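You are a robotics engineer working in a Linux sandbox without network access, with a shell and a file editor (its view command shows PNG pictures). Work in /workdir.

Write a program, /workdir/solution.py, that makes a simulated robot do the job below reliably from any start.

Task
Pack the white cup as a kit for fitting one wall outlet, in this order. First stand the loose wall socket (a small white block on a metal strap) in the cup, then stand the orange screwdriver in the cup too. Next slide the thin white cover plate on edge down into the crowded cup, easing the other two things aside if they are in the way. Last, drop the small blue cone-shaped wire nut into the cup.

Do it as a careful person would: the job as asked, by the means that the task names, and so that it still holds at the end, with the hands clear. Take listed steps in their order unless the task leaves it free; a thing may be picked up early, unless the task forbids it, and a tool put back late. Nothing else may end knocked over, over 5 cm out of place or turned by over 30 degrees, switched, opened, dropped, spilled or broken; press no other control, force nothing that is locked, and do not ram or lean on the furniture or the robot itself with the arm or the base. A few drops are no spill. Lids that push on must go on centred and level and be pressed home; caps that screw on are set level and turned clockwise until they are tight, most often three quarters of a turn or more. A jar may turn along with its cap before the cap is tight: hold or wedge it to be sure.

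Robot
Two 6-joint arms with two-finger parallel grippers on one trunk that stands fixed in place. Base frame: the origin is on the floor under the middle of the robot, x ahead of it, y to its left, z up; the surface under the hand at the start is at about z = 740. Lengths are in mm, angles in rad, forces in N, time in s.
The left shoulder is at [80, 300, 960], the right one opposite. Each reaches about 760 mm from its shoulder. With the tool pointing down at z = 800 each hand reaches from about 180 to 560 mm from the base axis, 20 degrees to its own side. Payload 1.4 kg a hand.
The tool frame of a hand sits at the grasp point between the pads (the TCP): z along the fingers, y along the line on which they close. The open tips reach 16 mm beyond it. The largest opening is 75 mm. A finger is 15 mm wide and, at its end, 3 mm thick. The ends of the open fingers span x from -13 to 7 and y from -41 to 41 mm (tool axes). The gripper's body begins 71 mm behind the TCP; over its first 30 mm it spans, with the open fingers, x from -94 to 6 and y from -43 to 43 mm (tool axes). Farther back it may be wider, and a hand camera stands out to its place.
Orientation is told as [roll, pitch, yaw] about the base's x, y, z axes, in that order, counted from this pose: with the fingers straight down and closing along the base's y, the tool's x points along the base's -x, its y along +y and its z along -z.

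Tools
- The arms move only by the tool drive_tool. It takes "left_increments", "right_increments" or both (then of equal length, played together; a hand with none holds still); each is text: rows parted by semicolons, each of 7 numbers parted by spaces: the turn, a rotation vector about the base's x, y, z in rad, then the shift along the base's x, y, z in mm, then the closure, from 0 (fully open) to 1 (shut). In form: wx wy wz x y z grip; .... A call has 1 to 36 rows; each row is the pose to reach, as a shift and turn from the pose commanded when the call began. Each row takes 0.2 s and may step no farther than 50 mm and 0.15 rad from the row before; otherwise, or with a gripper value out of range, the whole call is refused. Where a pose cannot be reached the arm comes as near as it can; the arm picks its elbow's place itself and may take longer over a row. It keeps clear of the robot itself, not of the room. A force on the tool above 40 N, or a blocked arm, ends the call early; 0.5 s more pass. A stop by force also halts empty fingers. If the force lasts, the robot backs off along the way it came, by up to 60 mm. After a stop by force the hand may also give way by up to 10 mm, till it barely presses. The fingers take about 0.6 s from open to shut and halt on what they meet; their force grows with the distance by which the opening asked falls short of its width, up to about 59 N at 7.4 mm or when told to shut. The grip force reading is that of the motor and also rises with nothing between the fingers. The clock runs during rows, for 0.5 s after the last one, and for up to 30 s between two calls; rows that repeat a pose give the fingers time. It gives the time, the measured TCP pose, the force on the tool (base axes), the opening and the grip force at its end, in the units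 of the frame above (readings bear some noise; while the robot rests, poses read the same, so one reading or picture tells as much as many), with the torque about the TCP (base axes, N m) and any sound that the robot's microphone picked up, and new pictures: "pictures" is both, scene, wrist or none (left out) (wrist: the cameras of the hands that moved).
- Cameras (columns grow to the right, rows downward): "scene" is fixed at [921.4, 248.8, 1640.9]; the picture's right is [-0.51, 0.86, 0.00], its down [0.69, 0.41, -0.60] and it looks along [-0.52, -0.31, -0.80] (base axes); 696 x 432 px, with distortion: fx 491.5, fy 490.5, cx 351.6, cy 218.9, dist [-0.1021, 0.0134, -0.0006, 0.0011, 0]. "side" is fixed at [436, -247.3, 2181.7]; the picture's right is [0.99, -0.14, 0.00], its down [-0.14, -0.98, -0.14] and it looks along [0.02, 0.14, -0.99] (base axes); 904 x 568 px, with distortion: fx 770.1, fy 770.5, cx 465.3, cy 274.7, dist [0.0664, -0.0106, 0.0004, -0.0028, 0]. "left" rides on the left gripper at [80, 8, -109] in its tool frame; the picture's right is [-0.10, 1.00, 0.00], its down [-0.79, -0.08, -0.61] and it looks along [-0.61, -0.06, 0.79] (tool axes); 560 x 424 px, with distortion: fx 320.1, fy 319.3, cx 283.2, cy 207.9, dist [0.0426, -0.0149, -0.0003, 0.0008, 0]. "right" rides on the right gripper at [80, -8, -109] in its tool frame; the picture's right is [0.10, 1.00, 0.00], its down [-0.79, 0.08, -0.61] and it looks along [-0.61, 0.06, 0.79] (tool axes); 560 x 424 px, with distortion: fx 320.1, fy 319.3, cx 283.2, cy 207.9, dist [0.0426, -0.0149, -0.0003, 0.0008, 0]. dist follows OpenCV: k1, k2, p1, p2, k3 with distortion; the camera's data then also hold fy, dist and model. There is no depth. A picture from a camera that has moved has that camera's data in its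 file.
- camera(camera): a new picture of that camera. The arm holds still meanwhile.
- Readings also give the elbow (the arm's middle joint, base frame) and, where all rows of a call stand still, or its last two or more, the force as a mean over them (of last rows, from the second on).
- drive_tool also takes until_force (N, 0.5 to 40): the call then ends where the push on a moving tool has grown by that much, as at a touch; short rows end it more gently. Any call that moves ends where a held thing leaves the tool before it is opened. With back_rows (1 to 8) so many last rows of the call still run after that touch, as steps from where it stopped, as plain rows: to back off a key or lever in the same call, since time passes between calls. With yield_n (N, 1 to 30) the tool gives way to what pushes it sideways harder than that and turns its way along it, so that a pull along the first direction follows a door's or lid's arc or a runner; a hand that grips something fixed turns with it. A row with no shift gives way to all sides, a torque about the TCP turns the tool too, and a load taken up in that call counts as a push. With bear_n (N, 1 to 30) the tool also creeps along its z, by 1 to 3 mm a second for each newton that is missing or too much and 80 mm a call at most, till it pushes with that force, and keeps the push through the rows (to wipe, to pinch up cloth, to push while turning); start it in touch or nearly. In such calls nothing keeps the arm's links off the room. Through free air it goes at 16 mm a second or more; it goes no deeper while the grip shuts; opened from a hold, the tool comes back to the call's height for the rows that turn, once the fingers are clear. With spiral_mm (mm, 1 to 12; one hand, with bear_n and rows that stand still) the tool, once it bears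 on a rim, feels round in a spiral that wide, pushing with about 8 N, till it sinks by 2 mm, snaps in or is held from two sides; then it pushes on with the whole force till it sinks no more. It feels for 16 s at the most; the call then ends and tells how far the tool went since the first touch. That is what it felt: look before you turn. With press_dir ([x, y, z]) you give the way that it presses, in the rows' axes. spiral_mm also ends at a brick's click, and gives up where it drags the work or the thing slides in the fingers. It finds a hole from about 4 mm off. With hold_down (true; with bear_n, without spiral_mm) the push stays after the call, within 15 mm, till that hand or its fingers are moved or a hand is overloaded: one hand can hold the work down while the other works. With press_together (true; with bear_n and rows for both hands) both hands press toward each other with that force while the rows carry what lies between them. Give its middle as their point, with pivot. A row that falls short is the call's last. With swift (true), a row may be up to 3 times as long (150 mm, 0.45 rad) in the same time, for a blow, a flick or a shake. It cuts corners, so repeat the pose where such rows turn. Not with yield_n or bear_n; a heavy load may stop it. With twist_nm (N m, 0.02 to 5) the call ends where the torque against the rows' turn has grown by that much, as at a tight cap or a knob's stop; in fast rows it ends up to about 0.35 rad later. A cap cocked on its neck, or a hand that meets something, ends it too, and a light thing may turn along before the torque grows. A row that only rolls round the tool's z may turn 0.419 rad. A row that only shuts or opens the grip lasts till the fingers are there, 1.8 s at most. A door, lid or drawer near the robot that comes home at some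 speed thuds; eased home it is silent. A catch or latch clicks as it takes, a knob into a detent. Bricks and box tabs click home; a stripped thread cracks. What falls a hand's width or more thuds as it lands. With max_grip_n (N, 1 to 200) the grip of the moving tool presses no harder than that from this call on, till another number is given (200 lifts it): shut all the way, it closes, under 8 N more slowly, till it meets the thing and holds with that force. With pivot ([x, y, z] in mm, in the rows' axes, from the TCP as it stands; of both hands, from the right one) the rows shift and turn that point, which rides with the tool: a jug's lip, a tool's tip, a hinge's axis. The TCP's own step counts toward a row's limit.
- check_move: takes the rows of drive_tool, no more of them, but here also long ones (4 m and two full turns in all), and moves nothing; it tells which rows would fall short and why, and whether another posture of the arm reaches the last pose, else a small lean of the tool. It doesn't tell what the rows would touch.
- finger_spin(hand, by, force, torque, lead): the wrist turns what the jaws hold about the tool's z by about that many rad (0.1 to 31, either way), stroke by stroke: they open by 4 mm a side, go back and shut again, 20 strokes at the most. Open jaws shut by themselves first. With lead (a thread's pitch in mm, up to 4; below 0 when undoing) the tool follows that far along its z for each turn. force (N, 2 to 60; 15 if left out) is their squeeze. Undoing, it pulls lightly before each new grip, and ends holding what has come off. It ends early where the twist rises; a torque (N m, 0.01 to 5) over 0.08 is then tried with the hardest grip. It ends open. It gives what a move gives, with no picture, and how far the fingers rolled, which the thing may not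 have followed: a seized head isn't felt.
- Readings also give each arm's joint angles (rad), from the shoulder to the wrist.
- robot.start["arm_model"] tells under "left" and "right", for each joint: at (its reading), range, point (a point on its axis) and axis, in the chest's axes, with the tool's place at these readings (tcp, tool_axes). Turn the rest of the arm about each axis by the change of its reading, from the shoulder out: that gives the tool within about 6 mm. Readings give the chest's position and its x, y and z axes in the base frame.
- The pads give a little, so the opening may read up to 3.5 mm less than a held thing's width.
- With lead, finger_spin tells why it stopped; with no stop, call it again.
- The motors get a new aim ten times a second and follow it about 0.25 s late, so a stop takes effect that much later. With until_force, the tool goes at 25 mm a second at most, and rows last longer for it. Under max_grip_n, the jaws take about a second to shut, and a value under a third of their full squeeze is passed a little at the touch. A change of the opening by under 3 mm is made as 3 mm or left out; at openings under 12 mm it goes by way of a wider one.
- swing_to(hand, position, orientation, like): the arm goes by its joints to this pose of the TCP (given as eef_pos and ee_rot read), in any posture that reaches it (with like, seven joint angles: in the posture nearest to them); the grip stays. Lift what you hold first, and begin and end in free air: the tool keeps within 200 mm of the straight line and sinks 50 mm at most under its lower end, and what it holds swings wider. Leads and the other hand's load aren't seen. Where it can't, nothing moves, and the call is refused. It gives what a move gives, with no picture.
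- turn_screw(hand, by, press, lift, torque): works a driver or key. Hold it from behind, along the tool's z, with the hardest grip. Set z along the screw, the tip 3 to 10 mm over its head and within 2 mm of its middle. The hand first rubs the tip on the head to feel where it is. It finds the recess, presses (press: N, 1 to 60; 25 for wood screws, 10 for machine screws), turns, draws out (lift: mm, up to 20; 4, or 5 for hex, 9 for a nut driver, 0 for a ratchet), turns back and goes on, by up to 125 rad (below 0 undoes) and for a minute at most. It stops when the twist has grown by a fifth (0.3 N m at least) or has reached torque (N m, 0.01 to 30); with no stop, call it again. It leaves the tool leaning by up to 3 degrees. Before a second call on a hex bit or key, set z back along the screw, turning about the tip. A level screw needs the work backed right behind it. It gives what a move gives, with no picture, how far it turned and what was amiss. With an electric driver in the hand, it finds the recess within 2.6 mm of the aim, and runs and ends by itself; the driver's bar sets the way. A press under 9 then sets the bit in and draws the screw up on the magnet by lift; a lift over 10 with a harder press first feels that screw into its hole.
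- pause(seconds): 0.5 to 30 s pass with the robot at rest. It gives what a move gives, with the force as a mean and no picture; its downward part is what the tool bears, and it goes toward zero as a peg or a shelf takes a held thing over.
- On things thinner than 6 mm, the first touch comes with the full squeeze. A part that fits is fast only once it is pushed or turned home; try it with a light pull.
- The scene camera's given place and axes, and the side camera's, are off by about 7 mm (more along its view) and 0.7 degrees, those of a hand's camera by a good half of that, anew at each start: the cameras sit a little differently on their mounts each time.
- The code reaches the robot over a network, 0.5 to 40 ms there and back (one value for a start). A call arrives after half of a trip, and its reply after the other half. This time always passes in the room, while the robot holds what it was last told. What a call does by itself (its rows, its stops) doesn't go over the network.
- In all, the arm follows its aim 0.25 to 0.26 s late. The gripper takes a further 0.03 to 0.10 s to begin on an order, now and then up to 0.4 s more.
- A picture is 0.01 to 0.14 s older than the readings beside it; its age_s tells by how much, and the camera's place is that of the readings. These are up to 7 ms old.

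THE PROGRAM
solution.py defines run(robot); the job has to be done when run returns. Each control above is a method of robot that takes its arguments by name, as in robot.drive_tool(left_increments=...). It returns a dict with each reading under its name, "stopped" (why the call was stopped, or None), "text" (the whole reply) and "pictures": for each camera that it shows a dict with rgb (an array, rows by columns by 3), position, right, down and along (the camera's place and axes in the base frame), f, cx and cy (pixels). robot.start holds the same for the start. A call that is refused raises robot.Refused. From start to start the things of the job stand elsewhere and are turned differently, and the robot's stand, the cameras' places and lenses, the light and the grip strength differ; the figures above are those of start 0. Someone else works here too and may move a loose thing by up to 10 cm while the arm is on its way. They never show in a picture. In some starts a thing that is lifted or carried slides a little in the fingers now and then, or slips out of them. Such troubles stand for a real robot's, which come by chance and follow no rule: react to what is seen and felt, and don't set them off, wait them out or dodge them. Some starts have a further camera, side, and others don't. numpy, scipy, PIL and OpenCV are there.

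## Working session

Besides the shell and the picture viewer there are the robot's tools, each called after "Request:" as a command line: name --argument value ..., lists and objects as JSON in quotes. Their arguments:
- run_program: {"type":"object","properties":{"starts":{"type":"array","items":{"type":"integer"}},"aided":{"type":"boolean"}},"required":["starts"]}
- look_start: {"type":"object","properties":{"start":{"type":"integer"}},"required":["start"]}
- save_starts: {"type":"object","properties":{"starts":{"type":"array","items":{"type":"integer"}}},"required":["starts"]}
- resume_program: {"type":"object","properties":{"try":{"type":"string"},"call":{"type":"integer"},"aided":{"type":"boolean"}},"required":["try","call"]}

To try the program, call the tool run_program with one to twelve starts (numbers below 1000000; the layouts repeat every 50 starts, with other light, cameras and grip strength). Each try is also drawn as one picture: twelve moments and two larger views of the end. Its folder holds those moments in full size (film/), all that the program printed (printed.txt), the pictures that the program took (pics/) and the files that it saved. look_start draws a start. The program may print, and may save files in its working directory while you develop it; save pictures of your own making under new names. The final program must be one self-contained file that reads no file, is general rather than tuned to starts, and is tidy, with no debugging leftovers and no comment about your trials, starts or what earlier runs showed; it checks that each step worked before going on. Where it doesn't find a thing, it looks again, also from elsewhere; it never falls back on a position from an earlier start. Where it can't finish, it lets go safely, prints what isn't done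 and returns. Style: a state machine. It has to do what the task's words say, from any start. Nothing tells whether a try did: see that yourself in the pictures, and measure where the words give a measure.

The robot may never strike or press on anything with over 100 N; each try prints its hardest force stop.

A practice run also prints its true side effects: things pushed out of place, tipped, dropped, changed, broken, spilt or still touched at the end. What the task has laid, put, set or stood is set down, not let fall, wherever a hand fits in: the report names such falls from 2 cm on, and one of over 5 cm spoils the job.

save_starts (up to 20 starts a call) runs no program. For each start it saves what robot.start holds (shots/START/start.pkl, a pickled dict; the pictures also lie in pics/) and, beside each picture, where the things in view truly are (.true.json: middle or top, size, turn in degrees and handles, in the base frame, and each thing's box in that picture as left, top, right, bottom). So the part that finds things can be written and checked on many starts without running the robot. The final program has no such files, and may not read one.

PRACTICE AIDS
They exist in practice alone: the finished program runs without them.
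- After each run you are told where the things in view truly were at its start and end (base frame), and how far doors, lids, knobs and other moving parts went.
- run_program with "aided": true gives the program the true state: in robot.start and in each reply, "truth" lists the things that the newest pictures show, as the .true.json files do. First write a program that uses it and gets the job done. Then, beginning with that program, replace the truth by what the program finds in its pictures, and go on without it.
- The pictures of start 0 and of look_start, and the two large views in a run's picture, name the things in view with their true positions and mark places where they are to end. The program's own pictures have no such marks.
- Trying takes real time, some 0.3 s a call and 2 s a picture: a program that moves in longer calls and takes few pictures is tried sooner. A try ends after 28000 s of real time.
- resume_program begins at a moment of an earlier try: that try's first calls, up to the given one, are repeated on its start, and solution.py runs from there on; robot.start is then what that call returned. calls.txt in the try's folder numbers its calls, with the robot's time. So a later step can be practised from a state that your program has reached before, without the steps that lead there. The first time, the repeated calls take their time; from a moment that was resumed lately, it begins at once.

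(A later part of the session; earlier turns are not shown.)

Request:
run_program --starts '[22,4,5]' --aided true

```text
start 22: the program ran to its end; ended at 270 s after 175 calls; force stops 0; side effects: none; picture: runs/023_start22/film.png
truly, at the start (base frame, mm): unfitted wall receptacle middle [363.0, 234.0, 752.0], turned -97.0 degrees; wash cup top [530.0, 104.0, 744.0], turned -5.0 degrees; cross screwdriver middle [399.0, -299.0, 755.0], turned 137.0 degrees; outlet cover plate middle [420.0, 133.0, 743.0], turned -2.0 degrees; wire nut middle [545.0, 185.0, 752.0], turned -107.0 degrees; laser level switch middle [574.0, -389.0, 841.0], turned to -0.0 degrees (shut 0.0, open 44.0); laser level middle [580.0, -400.0, 787.0], turned -75.0 degrees; flagging tape middle [460.0, -94.0, 755.0], turned -90.0 degrees; brush cup middle [530.0, 104.0, 795.0], turned -5.0 degrees; wire nut middle [654.0, 374.0, 755.0], turned -97.0 degrees; stud finder middle [420.0, -580.0, 756.0], turned 70.0 degrees; wire nut middle [682.0, 342.0, 755.0], turned -87.0 degrees; stud finder switch middle [405.0, -620.0, 778.0], turned to -0.0 degrees (shut 0.0, open 44.0); wire nut middle [654.0, 469.0, 755.0], turned -180.0 degrees; wire nut middle [710.0, 311.0, 755.0], turned -171.0 degrees; wire nut middle [682.0, 438.0, 755.0], turned -175.0 degrees
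truly, at the end (base frame, mm): unfitted wall receptacle middle [549.0, 96.0, 795.0], turned -118.0 degrees; wash cup top [532.0, 105.0, 744.0], turned -7.0 degrees; cross screwdriver middle [392.0, 31.0, 748.0], turned 146.0 degrees; outlet cover plate middle [464.0, 201.0, 743.0], turned -9.0 degrees; wire nut middle [545.0, 185.0, 752.0], turned -107.0 degrees; laser level switch middle [574.0, -389.0, 841.0], turned to -0.0 degrees (shut 0.0, open 44.0); pendulum lock middle [539.0, -390.0, 787.0], turned to -0.0 degrees (shut 0.0, open 44.0); stud finder middle [420.0, -580.0, 756.0], turned 70.0 degrees; laser level middle [580.0, -400.0, 787.0], turned -75.0 degrees; stud finder switch middle [405.0, -620.0, 778.0], turned to -0.0 degrees (shut 0.0, open 44.0); flagging tape middle [460.0, -94.0, 755.0], turned -90.0 degrees; brush cup middle [532.0, 105.0, 795.0], turned -7.0 degrees; electrical box middle [580.0, -580.0, 775.0], turned -40.0 degrees
truly, parts that move: laser level switch turns from 0 (shut) to 44 (open) degrees: -0 at the start, -0 to -0 on the way, -0 at the end; stud finder switch turns from 0 (shut) to 44 (open) degrees: -0 at the start, -0 to -0 on the way, -0 at the end; pendulum lock turns from 0 (shut) to 44 (open) degrees: -0 at the start, -0 to -0 on the way, -0 at the end; voltage pen switch turns from 0 (shut) to 44 (open) degrees: -0 at the start, -0 to -0 on the way, -0 at the end; print button slides from 0 (shut) to 3 (open) mm: -0 at the start, -0 to -0 on the way, -0 at the end; label dial turns from 0 (shut) to 120 (open) degrees: 0 at the start, 0 to 0 on the way, 0 at the end
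Setback: the screwdriver is not where it was
Setback: the screwdriver did not reach the floor of the cup
Setback: the cup was not found
Setback: the cup was not found
Setback: the cup was not found
Not in the cup: screwdriver, plate, nut

start 4: the program ran to its end; ended at 387 s after 207 calls; force stops 0; side effects: wash cup tipped; plate on the floor; wash cup was pushed out of place; picture: runs/023_start4/film.png
truly, at the start (base frame, mm): unfitted wall receptacle middle [424.0, 350.0, 752.0], turned -94.0 degrees; wash cup top [448.0, 171.0, 744.0], turned -66.0 degrees; cross screwdriver middle [348.0, -294.0, 755.0], turned 24.0 degrees; outlet cover plate middle [289.0, 11.0, 743.0], turned 172.0 degrees; wire nut middle [398.0, 301.0, 752.0], turned 50.0 degrees; brush cup middle [448.0, 171.0, 795.0], turned -66.0 degrees; laser level switch middle [524.0, -439.0, 841.0], turned to -0.0 degrees (shut 0.0, open 44.0); pendulum lock middle [489.0, -440.0, 787.0], turned to -0.0 degrees (shut 0.0, open 44.0); laser level middle [530.0, -450.0, 787.0], turned -75.0 degrees; wire nut middle [604.0, 324.0, 755.0], turned -97.0 degrees; wire nut middle [632.0, 292.0, 755.0], turned -87.0 degrees; wire nut middle [604.0, 419.0, 755.0], turned -180.0 degrees; flagging tape middle [410.0, -58.0, 755.0], turned -90.0 degrees; wire nut middle [632.0, 388.0, 755.0], turned -175.0 degrees; wire nut middle [632.0, 419.0, 755.0], turned -88.0 degrees; wire nut middle [660.0, 261.0, 755.0], turned -171.0 degrees
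truly, at the end (base frame, mm): unfitted wall receptacle middle [247.0, 14.0, 759.0], turned -77.0 degrees; wash cup top [196.0, -3.0, 779.0], turned 99.0 degrees; cross screwdriver middle [396.0, 11.0, 748.0], turned 179.0 degrees; outlet cover plate middle [254.0, -74.0, 3.0], turned 147.0 degrees; wire nut middle [398.0, 301.0, 752.0], turned 50.0 degrees; wire nut middle [604.0, 324.0, 755.0], turned -97.0 degrees; wire nut middle [632.0, 292.0, 755.0], turned -87.0 degrees; wire nut middle [660.0, 261.0, 755.0], turned -171.0 degrees; parts tray middle [660.0, 340.0, 754.0], turned -90.0 degrees; wire nut middle [660.0, 356.0, 755.0], turned -173.0 degrees; wire nut middle [688.0, 292.0, 755.0], turned 7.0 degrees; wire nut middle [632.0, 388.0, 755.0], turned -175.0 degrees; wire nut middle [688.0, 356.0, 755.0], turned -9.0 degrees; wire nut middle [604.0, 419.0, 755.0], turned -180.0 degrees; wire nut middle [632.0, 419.0, 755.0], turned -88.0 degrees; wire nut middle [716.0, 388.0, 755.0], turned 93.0 degrees
truly, parts that move: laser level switch turns from 0 (shut) to 44 (open) degrees: -0 at the start, -0 to -0 on the way, -0 at the end; pendulum lock turns from 0 (shut) to 44 (open) degrees: -0 at the start, -0 to -0 on the way, -0 at the end; stud finder switch turns from 0 (shut) to 44 (open) degrees: -0 at the start, -0 to -0 on the way, -0 at the end; voltage pen switch turns from 0 (shut) to 44 (open) degrees: -0 at the start, -0 to -0 on the way, -0 at the end; battery cover turns from 0 (shut) to 110 (open) degrees: -0 at the start, -0 to -0 on the way, -0 at the end
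Setback: the fingers did not close on the plate as they should
Setback: the fingers did not close on the plate as they should
Setback: the plate was not found
Setback: the plate was not found
Setback: the plate was not found
Not in the cup: plate, nut

start 5: the program ran to its end; ended at 458 s after 263 calls; force stops 0; side effects: none; picture: runs/023_start5/film.png
truly, at the start (base frame, mm): unfitted wall receptacle middle [514.0, 179.0, 752.0], turned -67.0 degrees; wash cup top [580.0, 70.0, 744.0], turned -165.0 degrees; cross screwdriver middle [448.0, -369.0, 755.0], turned 77.0 degrees; outlet cover plate middle [366.0, 3.0, 743.0], turned -63.0 degrees; wire nut middle [457.0, 17.0, 752.0], turned 71.0 degrees; flagging tape middle [460.0, -190.0, 755.0], turned -90.0 degrees; pendulum lock middle [539.0, -390.0, 787.0], turned to -0.0 degrees (shut 0.0, open 44.0); laser level switch middle [574.0, -389.0, 841.0], turned to -0.0 degrees (shut 0.0, open 44.0); laser level middle [580.0, -400.0, 787.0], turned -75.0 degrees; wire nut middle [654.0, 374.0, 755.0], turned -97.0 degrees; stud finder middle [420.0, -580.0, 756.0], turned 70.0 degrees; brush cup middle [580.0, 70.0, 795.0], turned -165.0 degrees; wire nut middle [682.0, 342.0, 755.0], turned -87.0 degrees; stud finder switch middle [405.0, -620.0, 778.0], turned to -0.0 degrees (shut 0.0, open 44.0); wire nut middle [654.0, 469.0, 755.0], turned -180.0 degrees; wire nut middle [710.0, 311.0, 755.0], turned -171.0 degrees
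truly, at the end (base frame, mm): unfitted wall receptacle middle [600.0, 57.0, 795.0], turned -113.0 degrees; wash cup top [584.0, 68.0, 744.0], turned -161.0 degrees; cross screwdriver middle [593.0, 79.0, 834.0], turned -129.0 degrees; outlet cover plate middle [573.0, 73.0, 801.0], turned 63.0 degrees; laser level switch middle [574.0, -389.0, 841.0], turned to -0.0 degrees (shut 0.0, open 44.0); pendulum lock middle [539.0, -390.0, 787.0], turned to -0.0 degrees (shut 0.0, open 44.0); flagging tape middle [460.0, -190.0, 755.0], turned -90.0 degrees; stud finder middle [420.0, -580.0, 756.0], turned 70.0 degrees; laser level middle [580.0, -400.0, 787.0], turned -75.0 degrees; stud finder switch middle [405.0, -620.0, 778.0], turned to -0.0 degrees (shut 0.0, open 44.0); electrical box middle [580.0, -580.0, 775.0], turned -40.0 degrees; wire nut middle [654.0, 374.0, 755.0], turned -97.0 degrees; wire nut middle [654.0, 469.0, 755.0], turned -180.0 degrees
truly, parts that move: pendulum lock turns from 0 (shut) to 44 (open) degrees: -0 at the start, -0 to -0 on the way, -0 at the end; laser level switch turns from 0 (shut) to 44 (open) degrees: -0 at the start, -0 to -0 on the way, -0 at the end; stud finder switch turns from 0 (shut) to 44 (open) degrees: -0 at the start, -0 to -0 on the way, -0 at the end; voltage pen switch turns from 0 (shut) to 44 (open) degrees: -0 at the start, -0 to -0 on the way, -0 at the end; print button slides from 0 (shut) to 3 (open) mm: -0 at the start, -0 to -0 on the way, -0 at the end; label dial turns from 0 (shut) to 120 (open) degrees: 0 at the start, 0 to 0 on the way, 0 at the end
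Setback: the screwdriver is not where it was
Setback: something was in the way of the plate
Setback: something was in the way of the plate
The cup is packed.
```

```bash
cd /workdir; sed -n '/stand_socket/,$p' runs/023_start22/trace.txt | cut -c1-190 | head -75
```

```text
 30    57s stand_socket socket
      #33 h16 foot [ 2  2 15] mid [16  2 66] cup err [ 3.4 -0.8]  | soc [14  1 68] t83
      #34 h-3 foot [ 6  3 -2] mid [19  3 49] cup err [ 3.4 -0.8]  | soc [18  2 51] t83
      #34 down foot [ 6  3 -2] mid [19  3 49] cup err [ 3.4 -0.8]  | soc [18  2 51] t83
 37    68s inspect socket
      #38 see cup 0.63/1.00  pre [ 0.1 -0.2  0.6] err [ 3.1 -1.9]
      #41 see cup 0.69/0.91  pre [-2.8  0.7  2.4] err [ 2.5 -1.8]
      #41 see cup 0.69/0.91  pre [-1.8  0.7  1.4] err [ 2.3 -1.7]
      #41 inspect 0.70/0.30 mid [24. -2. 52.] lean [2. 1.] cup err [ 2.8 -0.6]  | soc [19  1 51] t81
 41    76s locate screwdriver
      #44 see screwdriver 0.64/1.00  pre [-19.1 -11.    3. ] err [-4.5 -5.4]
      #44 MISS nut 40 []
 44    82s choose screwdriver
      #44 choose 1.29 ('right', array([-7.,  0.,  4.]), 90) None
 44    82s approach screwdriver
      #46 MISS screwdriver 140 ['0.36', '0.31']
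Setback: the screwdriver is not where it was
 46    86s recover screwdriver
 46    86s locate screwdriver
      #48 MISS screwdriver 140 ['0.45', '0.29']
      #50 see screwdriver 0.65/1.00  pre [-16.1 -87.1 -16.2] err [  0.8 -11.4]
 50    92s choose screwdriver
      #50 choose 1.29 ('right', array([-7.,  0.,  4.]), 90) None
 50    92s approach screwdriver
      #52 see screwdriver 0.77/0.86  pre [ 1.   5.5 -8.8] err [ 0.7 -6.8]
 52    96s grasp screwdriver
      #54 see screwdriver 0.75/0.88  pre [ 2.7  2.4 -8.1] err [ 1.5 -4.6]
      #56 at grasp off [ 0.3  0.2 -0.5] z 0.5 [1.1, -0.1, 3.5]
      #57 gripped 26.6 44.2
 58   104s hand_over screwdriver
      #63 meet 0.52/0.86 [-10.9  -3.9  18. ] [  0.2 -12.5  -0.7] est c [24.  -5.9 99.7] slant 63.3 TRUE c [37.1 -6.4 86. ] slant 67.1
      #65 meet 0.54/0.78 [  3.3   1.9 -17.1] [ 0.2  7.1 -0.1] est c [56.9  2.5 28.9] slant 82.6 TRUE c [63.5  1.7 29.9] slant 78.2
      #67 gripped 30.6 44.4
 70   135s carry screwdriver
 73   141s align screwdriver
      #75 see cup 0.70/0.96  pre [-1.6 -0.8  1.2] err [ 2.8 -1.4]
      #75 watch 0.67/0.63 [-0.5  0.3 -3.9] [ 0.1  0.4 -0. ] mid [-18.7  -0.5 229.4] lean 0.8 cup err [ 3.2 -0.1]  | scr [-16  -3 226] t87 h[-19  -3 282] b-175
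      #80 hover foot [-17   1 129] mid [-18   1 231] cup err [ 3.2 -0.1]  | scr [-15  -2 227] t86 h[-20  -2 283] b177 | soc [19  1 51] t81
 80   150s stand_screwdriver screwdriver
      #82 h13 foot [-28   5  14] mid [-18   5 115] cup err [ 3.2 -0.1]  | scr [-17   2 111] t92 h[-15   2 168] b-3 | soc [19  1 51] t81
      #83 swept foot [ 1  0 14] mid [  1   1 116] cup err [ 3.2 -0.1]  | scr [  2   1 112] t86 h[ -3   1 169] b177 | soc [19  1 51] t81
      #88 h14 foot [-5 19 14] mid [  6 -15 110] cup err [ 3.2 -0.1]  | scr [  7 -13 105] t95 h[  8 -32 158] b-85 | soc [19  1 51] t81
      #89 h-1 foot [-5 19 14] mid [  6 -15 110] cup err [ 3.2 -0.1]  | scr [  7 -13 105] t95 h[  8 -32 158] b-85 | soc [19  1 51] t81
Setback: the screwdriver did not reach the floor of the cup
 89   163s recover screwdriver
 90   169s find_cup screwdriver
      #93 MISS cup 140 ['0.13', '0.05']
      #95 MISS cup 140 ['0.12', '0.12']
 95   179s survey screwdriver
      #100 MISS cup 140 ['0.10', '0.05']
      #102 MISS cup 140 ['0.14', '0.11']
      #104 MISS cup 140 ['0.13', '0.13']
      #106 MISS cup 140 ['0.15', '0.10']
Setback: the cup was not found
118   197s recover screwdriver
118   197s find_cup screwdriver
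118   197s survey screwdriver
      #124 MISS cup 140 ['0.12', '0.11']
      #126 MISS cup 140 ['0.10', '0.07']
Setback: the cup was not found
138   216s recover screwdriver
138   216s find_cup screwdriver
138   216s survey screwdriver
      #144 MISS cup 140 ['0.15', '0.06']
      #146 MISS cup 140 ['0.07']
Setback: the cup was not found
158   235s finish screwdriver
      #170 shifted off [ 199.   -35.5 -374.6] z 410.9 [-0.6, -0.2, -1.1]
Not in the cup: screwdriver, plate, nut
```

```bash
cd /workdir; sed -n '/stand_socket/,$p' runs/023_start4/trace.txt | grep -v " see " | cut -c1-190 | head -60
```

```text
 43    85s stand_socket socket
      #45 h16 foot [ 7  3 16] mid [18  3 67] cup err [ 3.5 -0.4]  | soc [15  2 66] t86
      #46 h-3 foot [14  2  2] mid [24  1 53] cup err [ 3.5 -0.4]  | soc [21  2 52] t87
      #46 down foot [14  2  2] mid [24  1 53] cup err [ 3.5 -0.4]  | soc [21  2 52] t87
 49    95s inspect socket
      #53 inspect 0.68/0.50 mid [23.  3. 52.] lean [ 4. -1.] cup err [ 4.2 -0.8]  | soc [21  2 52] t87
 53   103s locate screwdriver
 56   109s choose screwdriver
      #56 choose 1.28 ('right', array([-7.,  0.,  4.]), 90) None
 56   109s approach screwdriver
 58   113s grasp screwdriver
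      #63 at grasp off [-1.6 -0.7  0. ] z -0.0 [1.9, -0.4, 0.5]
      #64 gripped 26.4 41.9
 65   121s hand_over screwdriver
      #69 meet 0.65/0.83 [-2.2  2.5  5.1] [-0.   1.3  0.8] est c [27.5  2.3 86.9] slant 77.2 TRUE c [33.7 -0.5 83.6] slant 74.5
      #71 meet 0.58/0.78 [ 1.8  0.2 -3.9] [ 0.1  1.3 -0.3] est c [56.3  0.5 44.7] slant 77.7 TRUE c [59.9 -2.8 45.1] slant 73.7
      #74 gripped 31.7 41.4
 77   152s carry screwdriver
 80   160s align screwdriver
      #82 watch 0.71/0.63 [-3.2 -0.2 -0.9] [ 0.   0.3 -0. ] mid [-21.3   0.1 235.2] lean 0.5 cup err [1.3 0.9]  | scr [-19  -1 231] t87 h[-23  -1 288] b-175
      #86 hover foot [-19   0 128] mid [-19   0 230] cup err [1.3 0.9]  | scr [-17   0 224] t87 h[-21  -1 281] b-175 | soc [21  2 52] t87
 86   170s stand_screwdriver screwdriver
      #91 h13 foot [-30  -1  13] mid [-20  -1 114] cup err [1.3 0.9]  | scr [-19  -1 109] t92 h[-16  -1 165] b-8 | soc [21  2 52] t87
      #92 swept foot [ 0 -1 12] mid [  1   0 114] cup err [1.3 0.9]  | scr [  2   0 108] t87 h[ -2  -1 165] b-175 | soc [21  2 52] t87
      #94 h14 foot [-7 21 14] mid [  5 -18 107] cup err [1.3 0.9]  | scr [  7 -17 101] t94 h[  9 -39 153] b-84 | soc [21  2 52] t87
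      #95 h-1 foot [-4 29  6] mid [  9 -16  96] cup err [1.3 0.9]  | scr [ 10 -14  91] t93 h[ 13 -40 141] b-82 | soc [21  2 52] t87
      #96 down foot [-3 30  7] mid [  9 -15  97] cup err [1.3 0.9]  | scr [ 10 -14  91] t93 h[ 13 -39 142] b-83 | soc [21  2 52] t87
 99   188s inspect screwdriver
      #103 inspect 0.63/0.65 mid [21. -7. 89.] lean [ 25. -12.] cup err [3.4 2.8]  | scr [17 -1 89] t92 h[ 41 -16 138] b-31 | soc [12  8 48] t73
103   200s locate plate
      #105 MISS plate 140 ['0.31', '0.26']
107   208s choose plate
      #107 choose 0.98 ('right', array([-0.,  0., 13.]), 90) [285.7  10.  743. ]
107   208s approach plate
110   221s grasp plate
      #123 at grasp off [ -6.4   0.2 -14.7] z 14.6 [-1.7, -3.0, 7.8]
      #125 at grasp off [ -6.3   0.2 -14.6] z 14.5 [-1.4, -3.3, 7.7]
      #126 gripped 0.0 5.2
Setback: the fingers did not close on the plate as they should
128   242s recover plate
129   247s locate plate
132   259s choose plate
      #132 choose 0.98 ('right', array([-0.,  0., 13.]), 90) [285.1  10.  743. ]
132   259s approach plate
135   272s grasp plate
      #148 at grasp off [-3.3  3.  -6. ] z 6.0 [-3.4, -1.2, 3.4]
      #150 at grasp off [-17.3  -7.2  -7.8] z 7.8 [-2.5, -3.7, 3.5]
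      #151 gripped 0.0 39.8
Setback: the fingers did not close on the plate as they should
153   296s recover plate
153   296s locate plate
      #156 MISS plate 140 ['0.33', '0.32']
      #158 MISS plate 140 ['0.34', '0.28']
158   312s survey plate
Setback: the plate was not found
173   342s recover plate
173   342s locate plate
173   342s survey plate
Setback: the plate was not found
189   362s recover plate
```

```bash
cd /workdir; sed -n '/stand_socket/,$p' runs/023_start5/trace.txt | grep -v " see " | cut -c1-200 | head -110
```

```text
 45    78s stand_socket socket
      #49 h16 foot [ 7 -1 16] mid [18 -1 67] cup err [3.  2.4]  | soc [14 -2 67] t85
      #50 h-3 foot [ 8 -2 -1] mid [19 -2 50] cup err [3.  2.4]  | soc [16 -4 52] t86
      #50 down foot [ 8 -2 -1] mid [19 -2 50] cup err [3.  2.4]  | soc [16 -4 52] t86
 53    90s inspect socket
      #57 inspect 0.58/0.27 mid [19. -5. 46.] lean [22. -3.] cup err [3.4 2.2]  | soc [19 -5 51] t83
 57    97s locate screwdriver
 60   103s choose screwdriver
      #60 choose 1.27 ('right', array([-7.,  0.,  4.]), 90) None
 60   103s approach screwdriver
      #62 MISS screwdriver 140 ['0.50', '0.40']
Setback: the screwdriver is not where it was
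 62   107s recover screwdriver
 62   107s locate screwdriver
 64   111s choose screwdriver
      #64 choose 1.27 ('right', array([-7.,  0.,  4.]), 90) None
 64   111s approach screwdriver
 66   115s grasp screwdriver
      #74 at grasp off [ 1.3 -0.3 -2. ] z 2.0 [-0.8, 0.0, 2.8]
      #75 gripped 26.5 41.6
 76   126s hand_over screwdriver
      #81 meet 0.49/0.83 [-2.4 -1.9  2.4] [0.2 3.  0.2] est c [25.9 -3.7 82. ] slant 78.8 TRUE c [30.9 -7.6 75. ] slant 82.4
      #84 meet 0.56/0.78 [-0.4  1.3  1.8] [ 0.1 -1.   0.4] est c [53.9 -2.2 49.3] slant 75.1 TRUE c [59.5 -7.4 40.7] slant 79.7
      #87 gripped 31.2 43.2
 90   160s carry screwdriver
 93   167s align screwdriver
      #95 watch 0.70/0.63 [-3.7 -0.  -1.3] [ 0.1  0.3 -0. ] mid [-19.5   0.2 235.1] lean -0.2 cup err [2.1 3.3]  | scr [-27  -4 231] t87 h[-23  -3 287] b10
      #100 hover foot [-17   0 129] mid [-18   0 231] cup err [2.1 3.3]  | scr [-25  -3 227] t87 h[-21  -3 283] b10 | soc [19 -5 51] t83
100   176s stand_screwdriver screwdriver
      #105 h13 foot [-30   5  17] mid [-19   5 119] cup err [2.1 3.3]  | scr [-27   1 116] t81 h[-17   2 171] b5 | soc [19 -5 51] t83
      #106 swept foot [-1  0 15] mid [  0   0 117] cup err [2.1 3.3]  | scr [ -7  -1 113] t86 h[ -3   0 169] b10 | soc [19 -5 51] t83
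      #108 h14 foot [ -8 -22  15] mid [  5  17 108] cup err [2.1 3.3]  | scr [ -2  12 106] t79 h[ 10  35 156] b62 | soc [19 -5 51] t83
      #109 h-1 foot [ -7 -26   2] mid [ 6 18 93] cup err [2.1 3.3]  | scr [ 0 13 92] t79 h[ 11  39 141] b66 | soc [19 -5 51] t83
      #110 down foot [ -7 -26   4] mid [ 7 18 94] cup err [2.1 3.3]  | scr [ 0 13 92] t79 h[ 11  39 141] b66 | soc [19 -5 51] t83
113   195s inspect screwdriver
      #117 inspect 0.81/0.48 mid [ 9. 18. 91.] lean [10. 27.] cup err [2.6 3. ]  | scr [ 1 15 90] t76 h[ 13  42 138] b66 | soc [19 -5 51] t83
117   202s locate plate
119   206s choose plate
      #119 choose 0.98 ('right', array([-0.,  0., 13.]), 90) [371.  40. 743.]
119   206s approach plate
122   217s grasp plate
      #131 at grasp off [ 0.1 -0.6 -7.7] z 7.7 [4.8, 5.7, -2.3]
      #133 at grasp off [ 0.3 -3.4 -2. ] z 2.0 [-7.0, -5.3, 1.3]
      #134 gripped 69.0 26.3
135   234s shift plate
      #139 shifted off [-0.3 -0.3 -0.6] z 0.6 [-2.9, -3.4, 0.2]
141   242s choose plate
      #141 choose 1.38 ('left', array([-55.,   0.,  17.]), 66) None
141   242s approach plate
144   254s grasp plate
      #149 at grasp off [ 2.3 -0.3 -7.4] z 7.7 [-2.6, 3.5, 1.1]
      #151 at grasp off [ 0.1  6.6 -0.9] z 0.8 [-2.7, 4.9, 0.5]
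      #152 gripped 69.0 26.7
153   268s carry plate
156   276s align plate
      #158 watch 0.41/0.88 [ 4.9 -0.7 -6.2] [-1.1 -0.2 -1.2] mid [-18.1  -0.  184.1] lean 0.0 cup err [0.8 2.6]  | pla [-23   0 188] t90
      #161 hover foot [-24   0 128] mid [-23   0 185] cup err [0.8 2.6]  | pla [-29  -1 188] t90 | scr [ 1 15 90] t76 h[ 13  42 138] b66 | soc [19 -5 51] t83
161   283s slide_plate plate
      #165 h119 foot [ -9   3 120] mid [ -9  -7 176] cup err [0.8 2.6]  | pla [-15 -10 179] t91 | scr [ 1 15 90] t76 h[ 13  42 138] b66 | soc [19 -5 51] t83
      #166 h103 foot [ -8   4 105] mid [ -8  -6 161] cup err [0.8 2.6]  | pla [-13  -9 165] t91 | scr [ 1 15 90] t76 h[ 13  42 138] b66 | soc [19 -5 51] t83
      #167 h75 foot [-9  1 78] mid [ -9   0 135] cup err [0.8 2.6]  | pla [-15  -1 138] t90 | scr [ 1 15 90] t76 h[ 14  42 138] b65 | soc [19 -5 51] t83
      #168 h48 foot [-7  2 49] mid [ -8   2 106] cup err [0.8 2.6]  | pla [-14  -1 108] t91 | scr [ 1 15 90] t76 h[ 14  42 138] b65 | soc [19 -5 51] t82
      #169 h25 foot [-5  1 29] mid [-7  0 86] cup err [-0.1  2.2]  | pla [-14  -1  89] t93 | scr [ 2 14 90] t72 h[ 16  42 138] b65 | soc [18 -5 51] t82
      #170 h2 foot [-1 -1 10] mid [-4 -1 67] cup err [-1.   1.8]  | pla [-12  -1  70] t93 | scr [ 4 14 90] t75 h[ 13  42 138] b71 | soc [18 -4 51] t84
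170   298s ease_aside plate
Setback: something was in the way of the plate
171   300s recover plate
172   306s find_cup plate
      #177 watch 0.65/0.94 [-4.7  0.3  3.5] [ 1.5 -0.3 -0.8] mid [-171.6  -58.8  126.3] lean 29.0 cup err [-0.7  1.5]  | pla [-172  -57  130] t55
177   318s carry plate
180   326s align plate
      #182 watch 0.34/0.88 [ 5.6  0.1 -2.6] [-0.3 -1.4 -0.4] mid [-21.7   0.9 187.3] lean -1.2 cup err [0.6 1.8]  | pla [-27   1 192] t91
      #183 hover foot [-23   1 129] mid [-23   1 186] cup err [0.6 1.8]  | pla [-29   3 191] t90 | scr [ 4 14 90] t74 h[ 13  42 138] b71 | soc [18 -4 51] t84
183   331s slide_plate plate
      #191 h119 foot [ -9   3 119] mid [ -9  -7 175] cup err [0.6 1.8]  | pla [-15  -9 181] t90 | scr [ 4 14 90] t74 h[ 13  42 138] b71 | soc [18 -4 51] t84
      #192 h103 foot [ -7   2 106] mid [ -7  -8 162] cup err [0.6 1.8]  | pla [-13  -9 168] t90 | scr [ 4 14 90] t74 h[ 13  42 138] b71 | soc [18 -4 51] t84
      #193 h75 foot [-9  0 78] mid [ -8   0 135] cup err [0.6 1.8]  | pla [-14  -1 140] t89 | scr [ 4 14 90] t74 h[ 13  42 138] b71 | soc [18 -4 51] t84
      #194 h48 foot [-7  0 52] mid [ -8   0 109] cup err [0.6 1.8]  | pla [-14  -1 114] t90 | scr [ 4 14 90] t74 h[ 13  42 138] b71 | soc [18 -4 51] t84
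      #195 h25 foot [-5 -2 28] mid [-7 -2 85] cup err [0.6 1.8]  | pla [-13   1  90] t91 | scr [ 4 14 90] t74 h[ 13  42 138] b71 | soc [18 -4 51] t84
      #196 h2 foot [-1  0  8] mid [-4  0 65] cup err [0.6 1.8]  | pla [-10   0  70] t92 | scr [ 4 14 90] t75 h[ 13  42 138] b71 | soc [19 -4 51] t84
196   349s ease_aside plate
Setback: something was in the way of the plate
197   351s recover plate
198   357s find_cup plate
      #203 watch 0.66/0.97 [-2.   1.1  4.8] [ 1.6  1.  -0.2] mid [-174.5  -62.   124. ] lean 29.4 cup err [0.4 2.9]  | pla [-174  -59  127] t55
203   369s carry plate
206   377s align plate
      #208 watch 0.38/0.86 [-1.3  0.4  2.8] [ 0.2 -1.5  1.5] mid [-26.9   0.4 191.5] lean -1.2 cup err [0.8 2. ]  | pla [-26   0 191] t91
      #212 hover foot [-24   0 127] mid [-24   0 184] cup err [0.8 2. ]  | pla [-24  -1 184] t89 | scr [ 5 14 90] t73 h[ 15  43 138] b70 | soc [19 -4 51] t84
212   384s slide_plate plate
      #216 h119 foot [ -8   4 120] mid [ -8  -7 176] cup err [0.8 2. ]  | pla [ -8  -7 176] t90 | scr [ 5 14 90] t73 h[ 15  43 138] b70 | soc [19 -4 51] t84
      #217 h103 foot [ -9   4 106] mid [ -9  -6 162] cup err [0.8 2. ]  | pla [ -8  -7 162] t90 | scr [ 5 14 90] t73 h[ 15  43 138] b70 | soc [19 -4 51] t84
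      #218 h75 foot [-7  2 78] mid [ -8   2 135] cup err [0.8 2. ]  | pla [ -7   1 135] t90 | scr [ 5 14 90] t73 h[ 15  43 138] b70 | soc [19 -4 51] t84
      #219 h48 foot [-7  1 51] mid [ -8   1 108] cup err [-0.2  1.6]  | pla [ -9   0 108] t90 | scr [ 5 14 90] t73 h[ 15  41 138] b70 | soc [18 -4 51] t84
      #220 h25 foot [-6  1 27] mid [-8  1 84] cup err [-0.2  1.6]  | pla [-9  0 84] t92 | scr [ 5 14 90] t73 h[ 15  41 138] b70 | soc [18 -4 51] t84
      #221 h2 foot [-3  2  6] mid [-5  1 63] cup err [-2.4  1.7]  | pla [-9  0 62] t92 | scr [ 4 14 90] t75 h[ 12  42 138] b74 | soc [19 -4 51] t84
      #222 down foot [-3  0  6] mid [-5  0 63] cup err [-2.4  1.7]  | pla [-9  0 62] t92 | scr [ 4 14 90] t75 h[ 12  42 138] b74 | soc [19 -4 51] t84
225   404s inspect plate
      #229 inspect 0.50/0.15 mid [-9.  2. 57.] lean [-7. -0.] cup err [0.9 1.8]  | pla [-12   0  57] t97 | scr [ 4 14 90] t74 h[ 12  42 138] b74 | soc [19 -4 51] t84
229   412s locate nut
231   414s choose nut
      #231 choose 1.40 ('left', array([ 9.,  0., 10.]), 125) None
231   414s approach nut
233   416s grasp nut
      #241 at grasp off [-2.5  0.5 -0.2] z 1.6 [-2.8, 1.7, 2.8]
      #242 gripped 19.1 16.3
243   427s carry nut
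245   432s align nut
      #249 hover foot [-12 -15 145] mid [-12 -15 145] cup err [0.2 1.9]  | nut [-10 -15 148] t27 | pla [-12   0  57] t97 | scr [ 4 14 90] t74 h[ 12  42 138] b74 | soc [19 -4 51] t84
249   439s drop_nut nut
```

```bash
cd /workdir; ls; ls dev dev/src runs | head -120; wc -l dev/src/*.py
```

```text
dev
pics
runs
shots
solution.py
start0
dev:
__pycache__
back.py
build.py
col.py
cups.py
ed.py
edge0.py
fing.pkl
fingfit.py
held.pkl
kin1.py
kin2.py
kin3.py
kin4.py
kinobs.pkl
lay.py
lib.py
m1.png
m2.png
m_cup.png
m_plate.png
m_socket.png
mk.py
mont.py
objfit.py
objfit2.py
ov.py
plan0.py
rect.py
rl.py
seq.py
show.py
smoke.py
sol.py
src
src_015
src_016
summ.py
t_aim.py
t_cl.py
t_cup.py
t_drv.py
t_drv2.py
t_find.py
t_fric.py
t_ho.py
t_ih.py
t_kf.py
t_kp.py
t_mv.py
t_mv2.py
t_nut.py
t_plan.py
t_post.py
t_prof.py
t_zone.py
truths.py
v1.py
v2.py
v3.py
viz.py
x1.py
x2.py
x3.py
x4.py
x5.py
x6.py
x_common.py

dev/src:
01_geometry.py
02_shapes.py
03_vision.py
04_bench.py
05_hand.py
06_plan.py
07_job.py

runs:
003_start0
004_start13
004_start17
004_start2
004_start25
004_start4
004_start7
005_start7
006_start13
007_start22
008_start22
009_start22
010_start22
011_start22
012_start22
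013_start22
014_start0
014_start22
014_start4
014_start5
015_start0
015_start22
015_start4
015_start5
016_start22
016_start4
016_start5
017_start22
018_start22
019_start22
020_start22
021_start22
022_start22
023_start22
023_start4
023_start5
  199 dev/src/01_geometry.py
  178 dev/src/02_shapes.py
  394 dev/src/03_vision.py
   97 dev/src/04_bench.py
  167 dev/src/05_hand.py
  279 dev/src/06_plan.py
  601 dev/src/07_job.py
 1915 total
```

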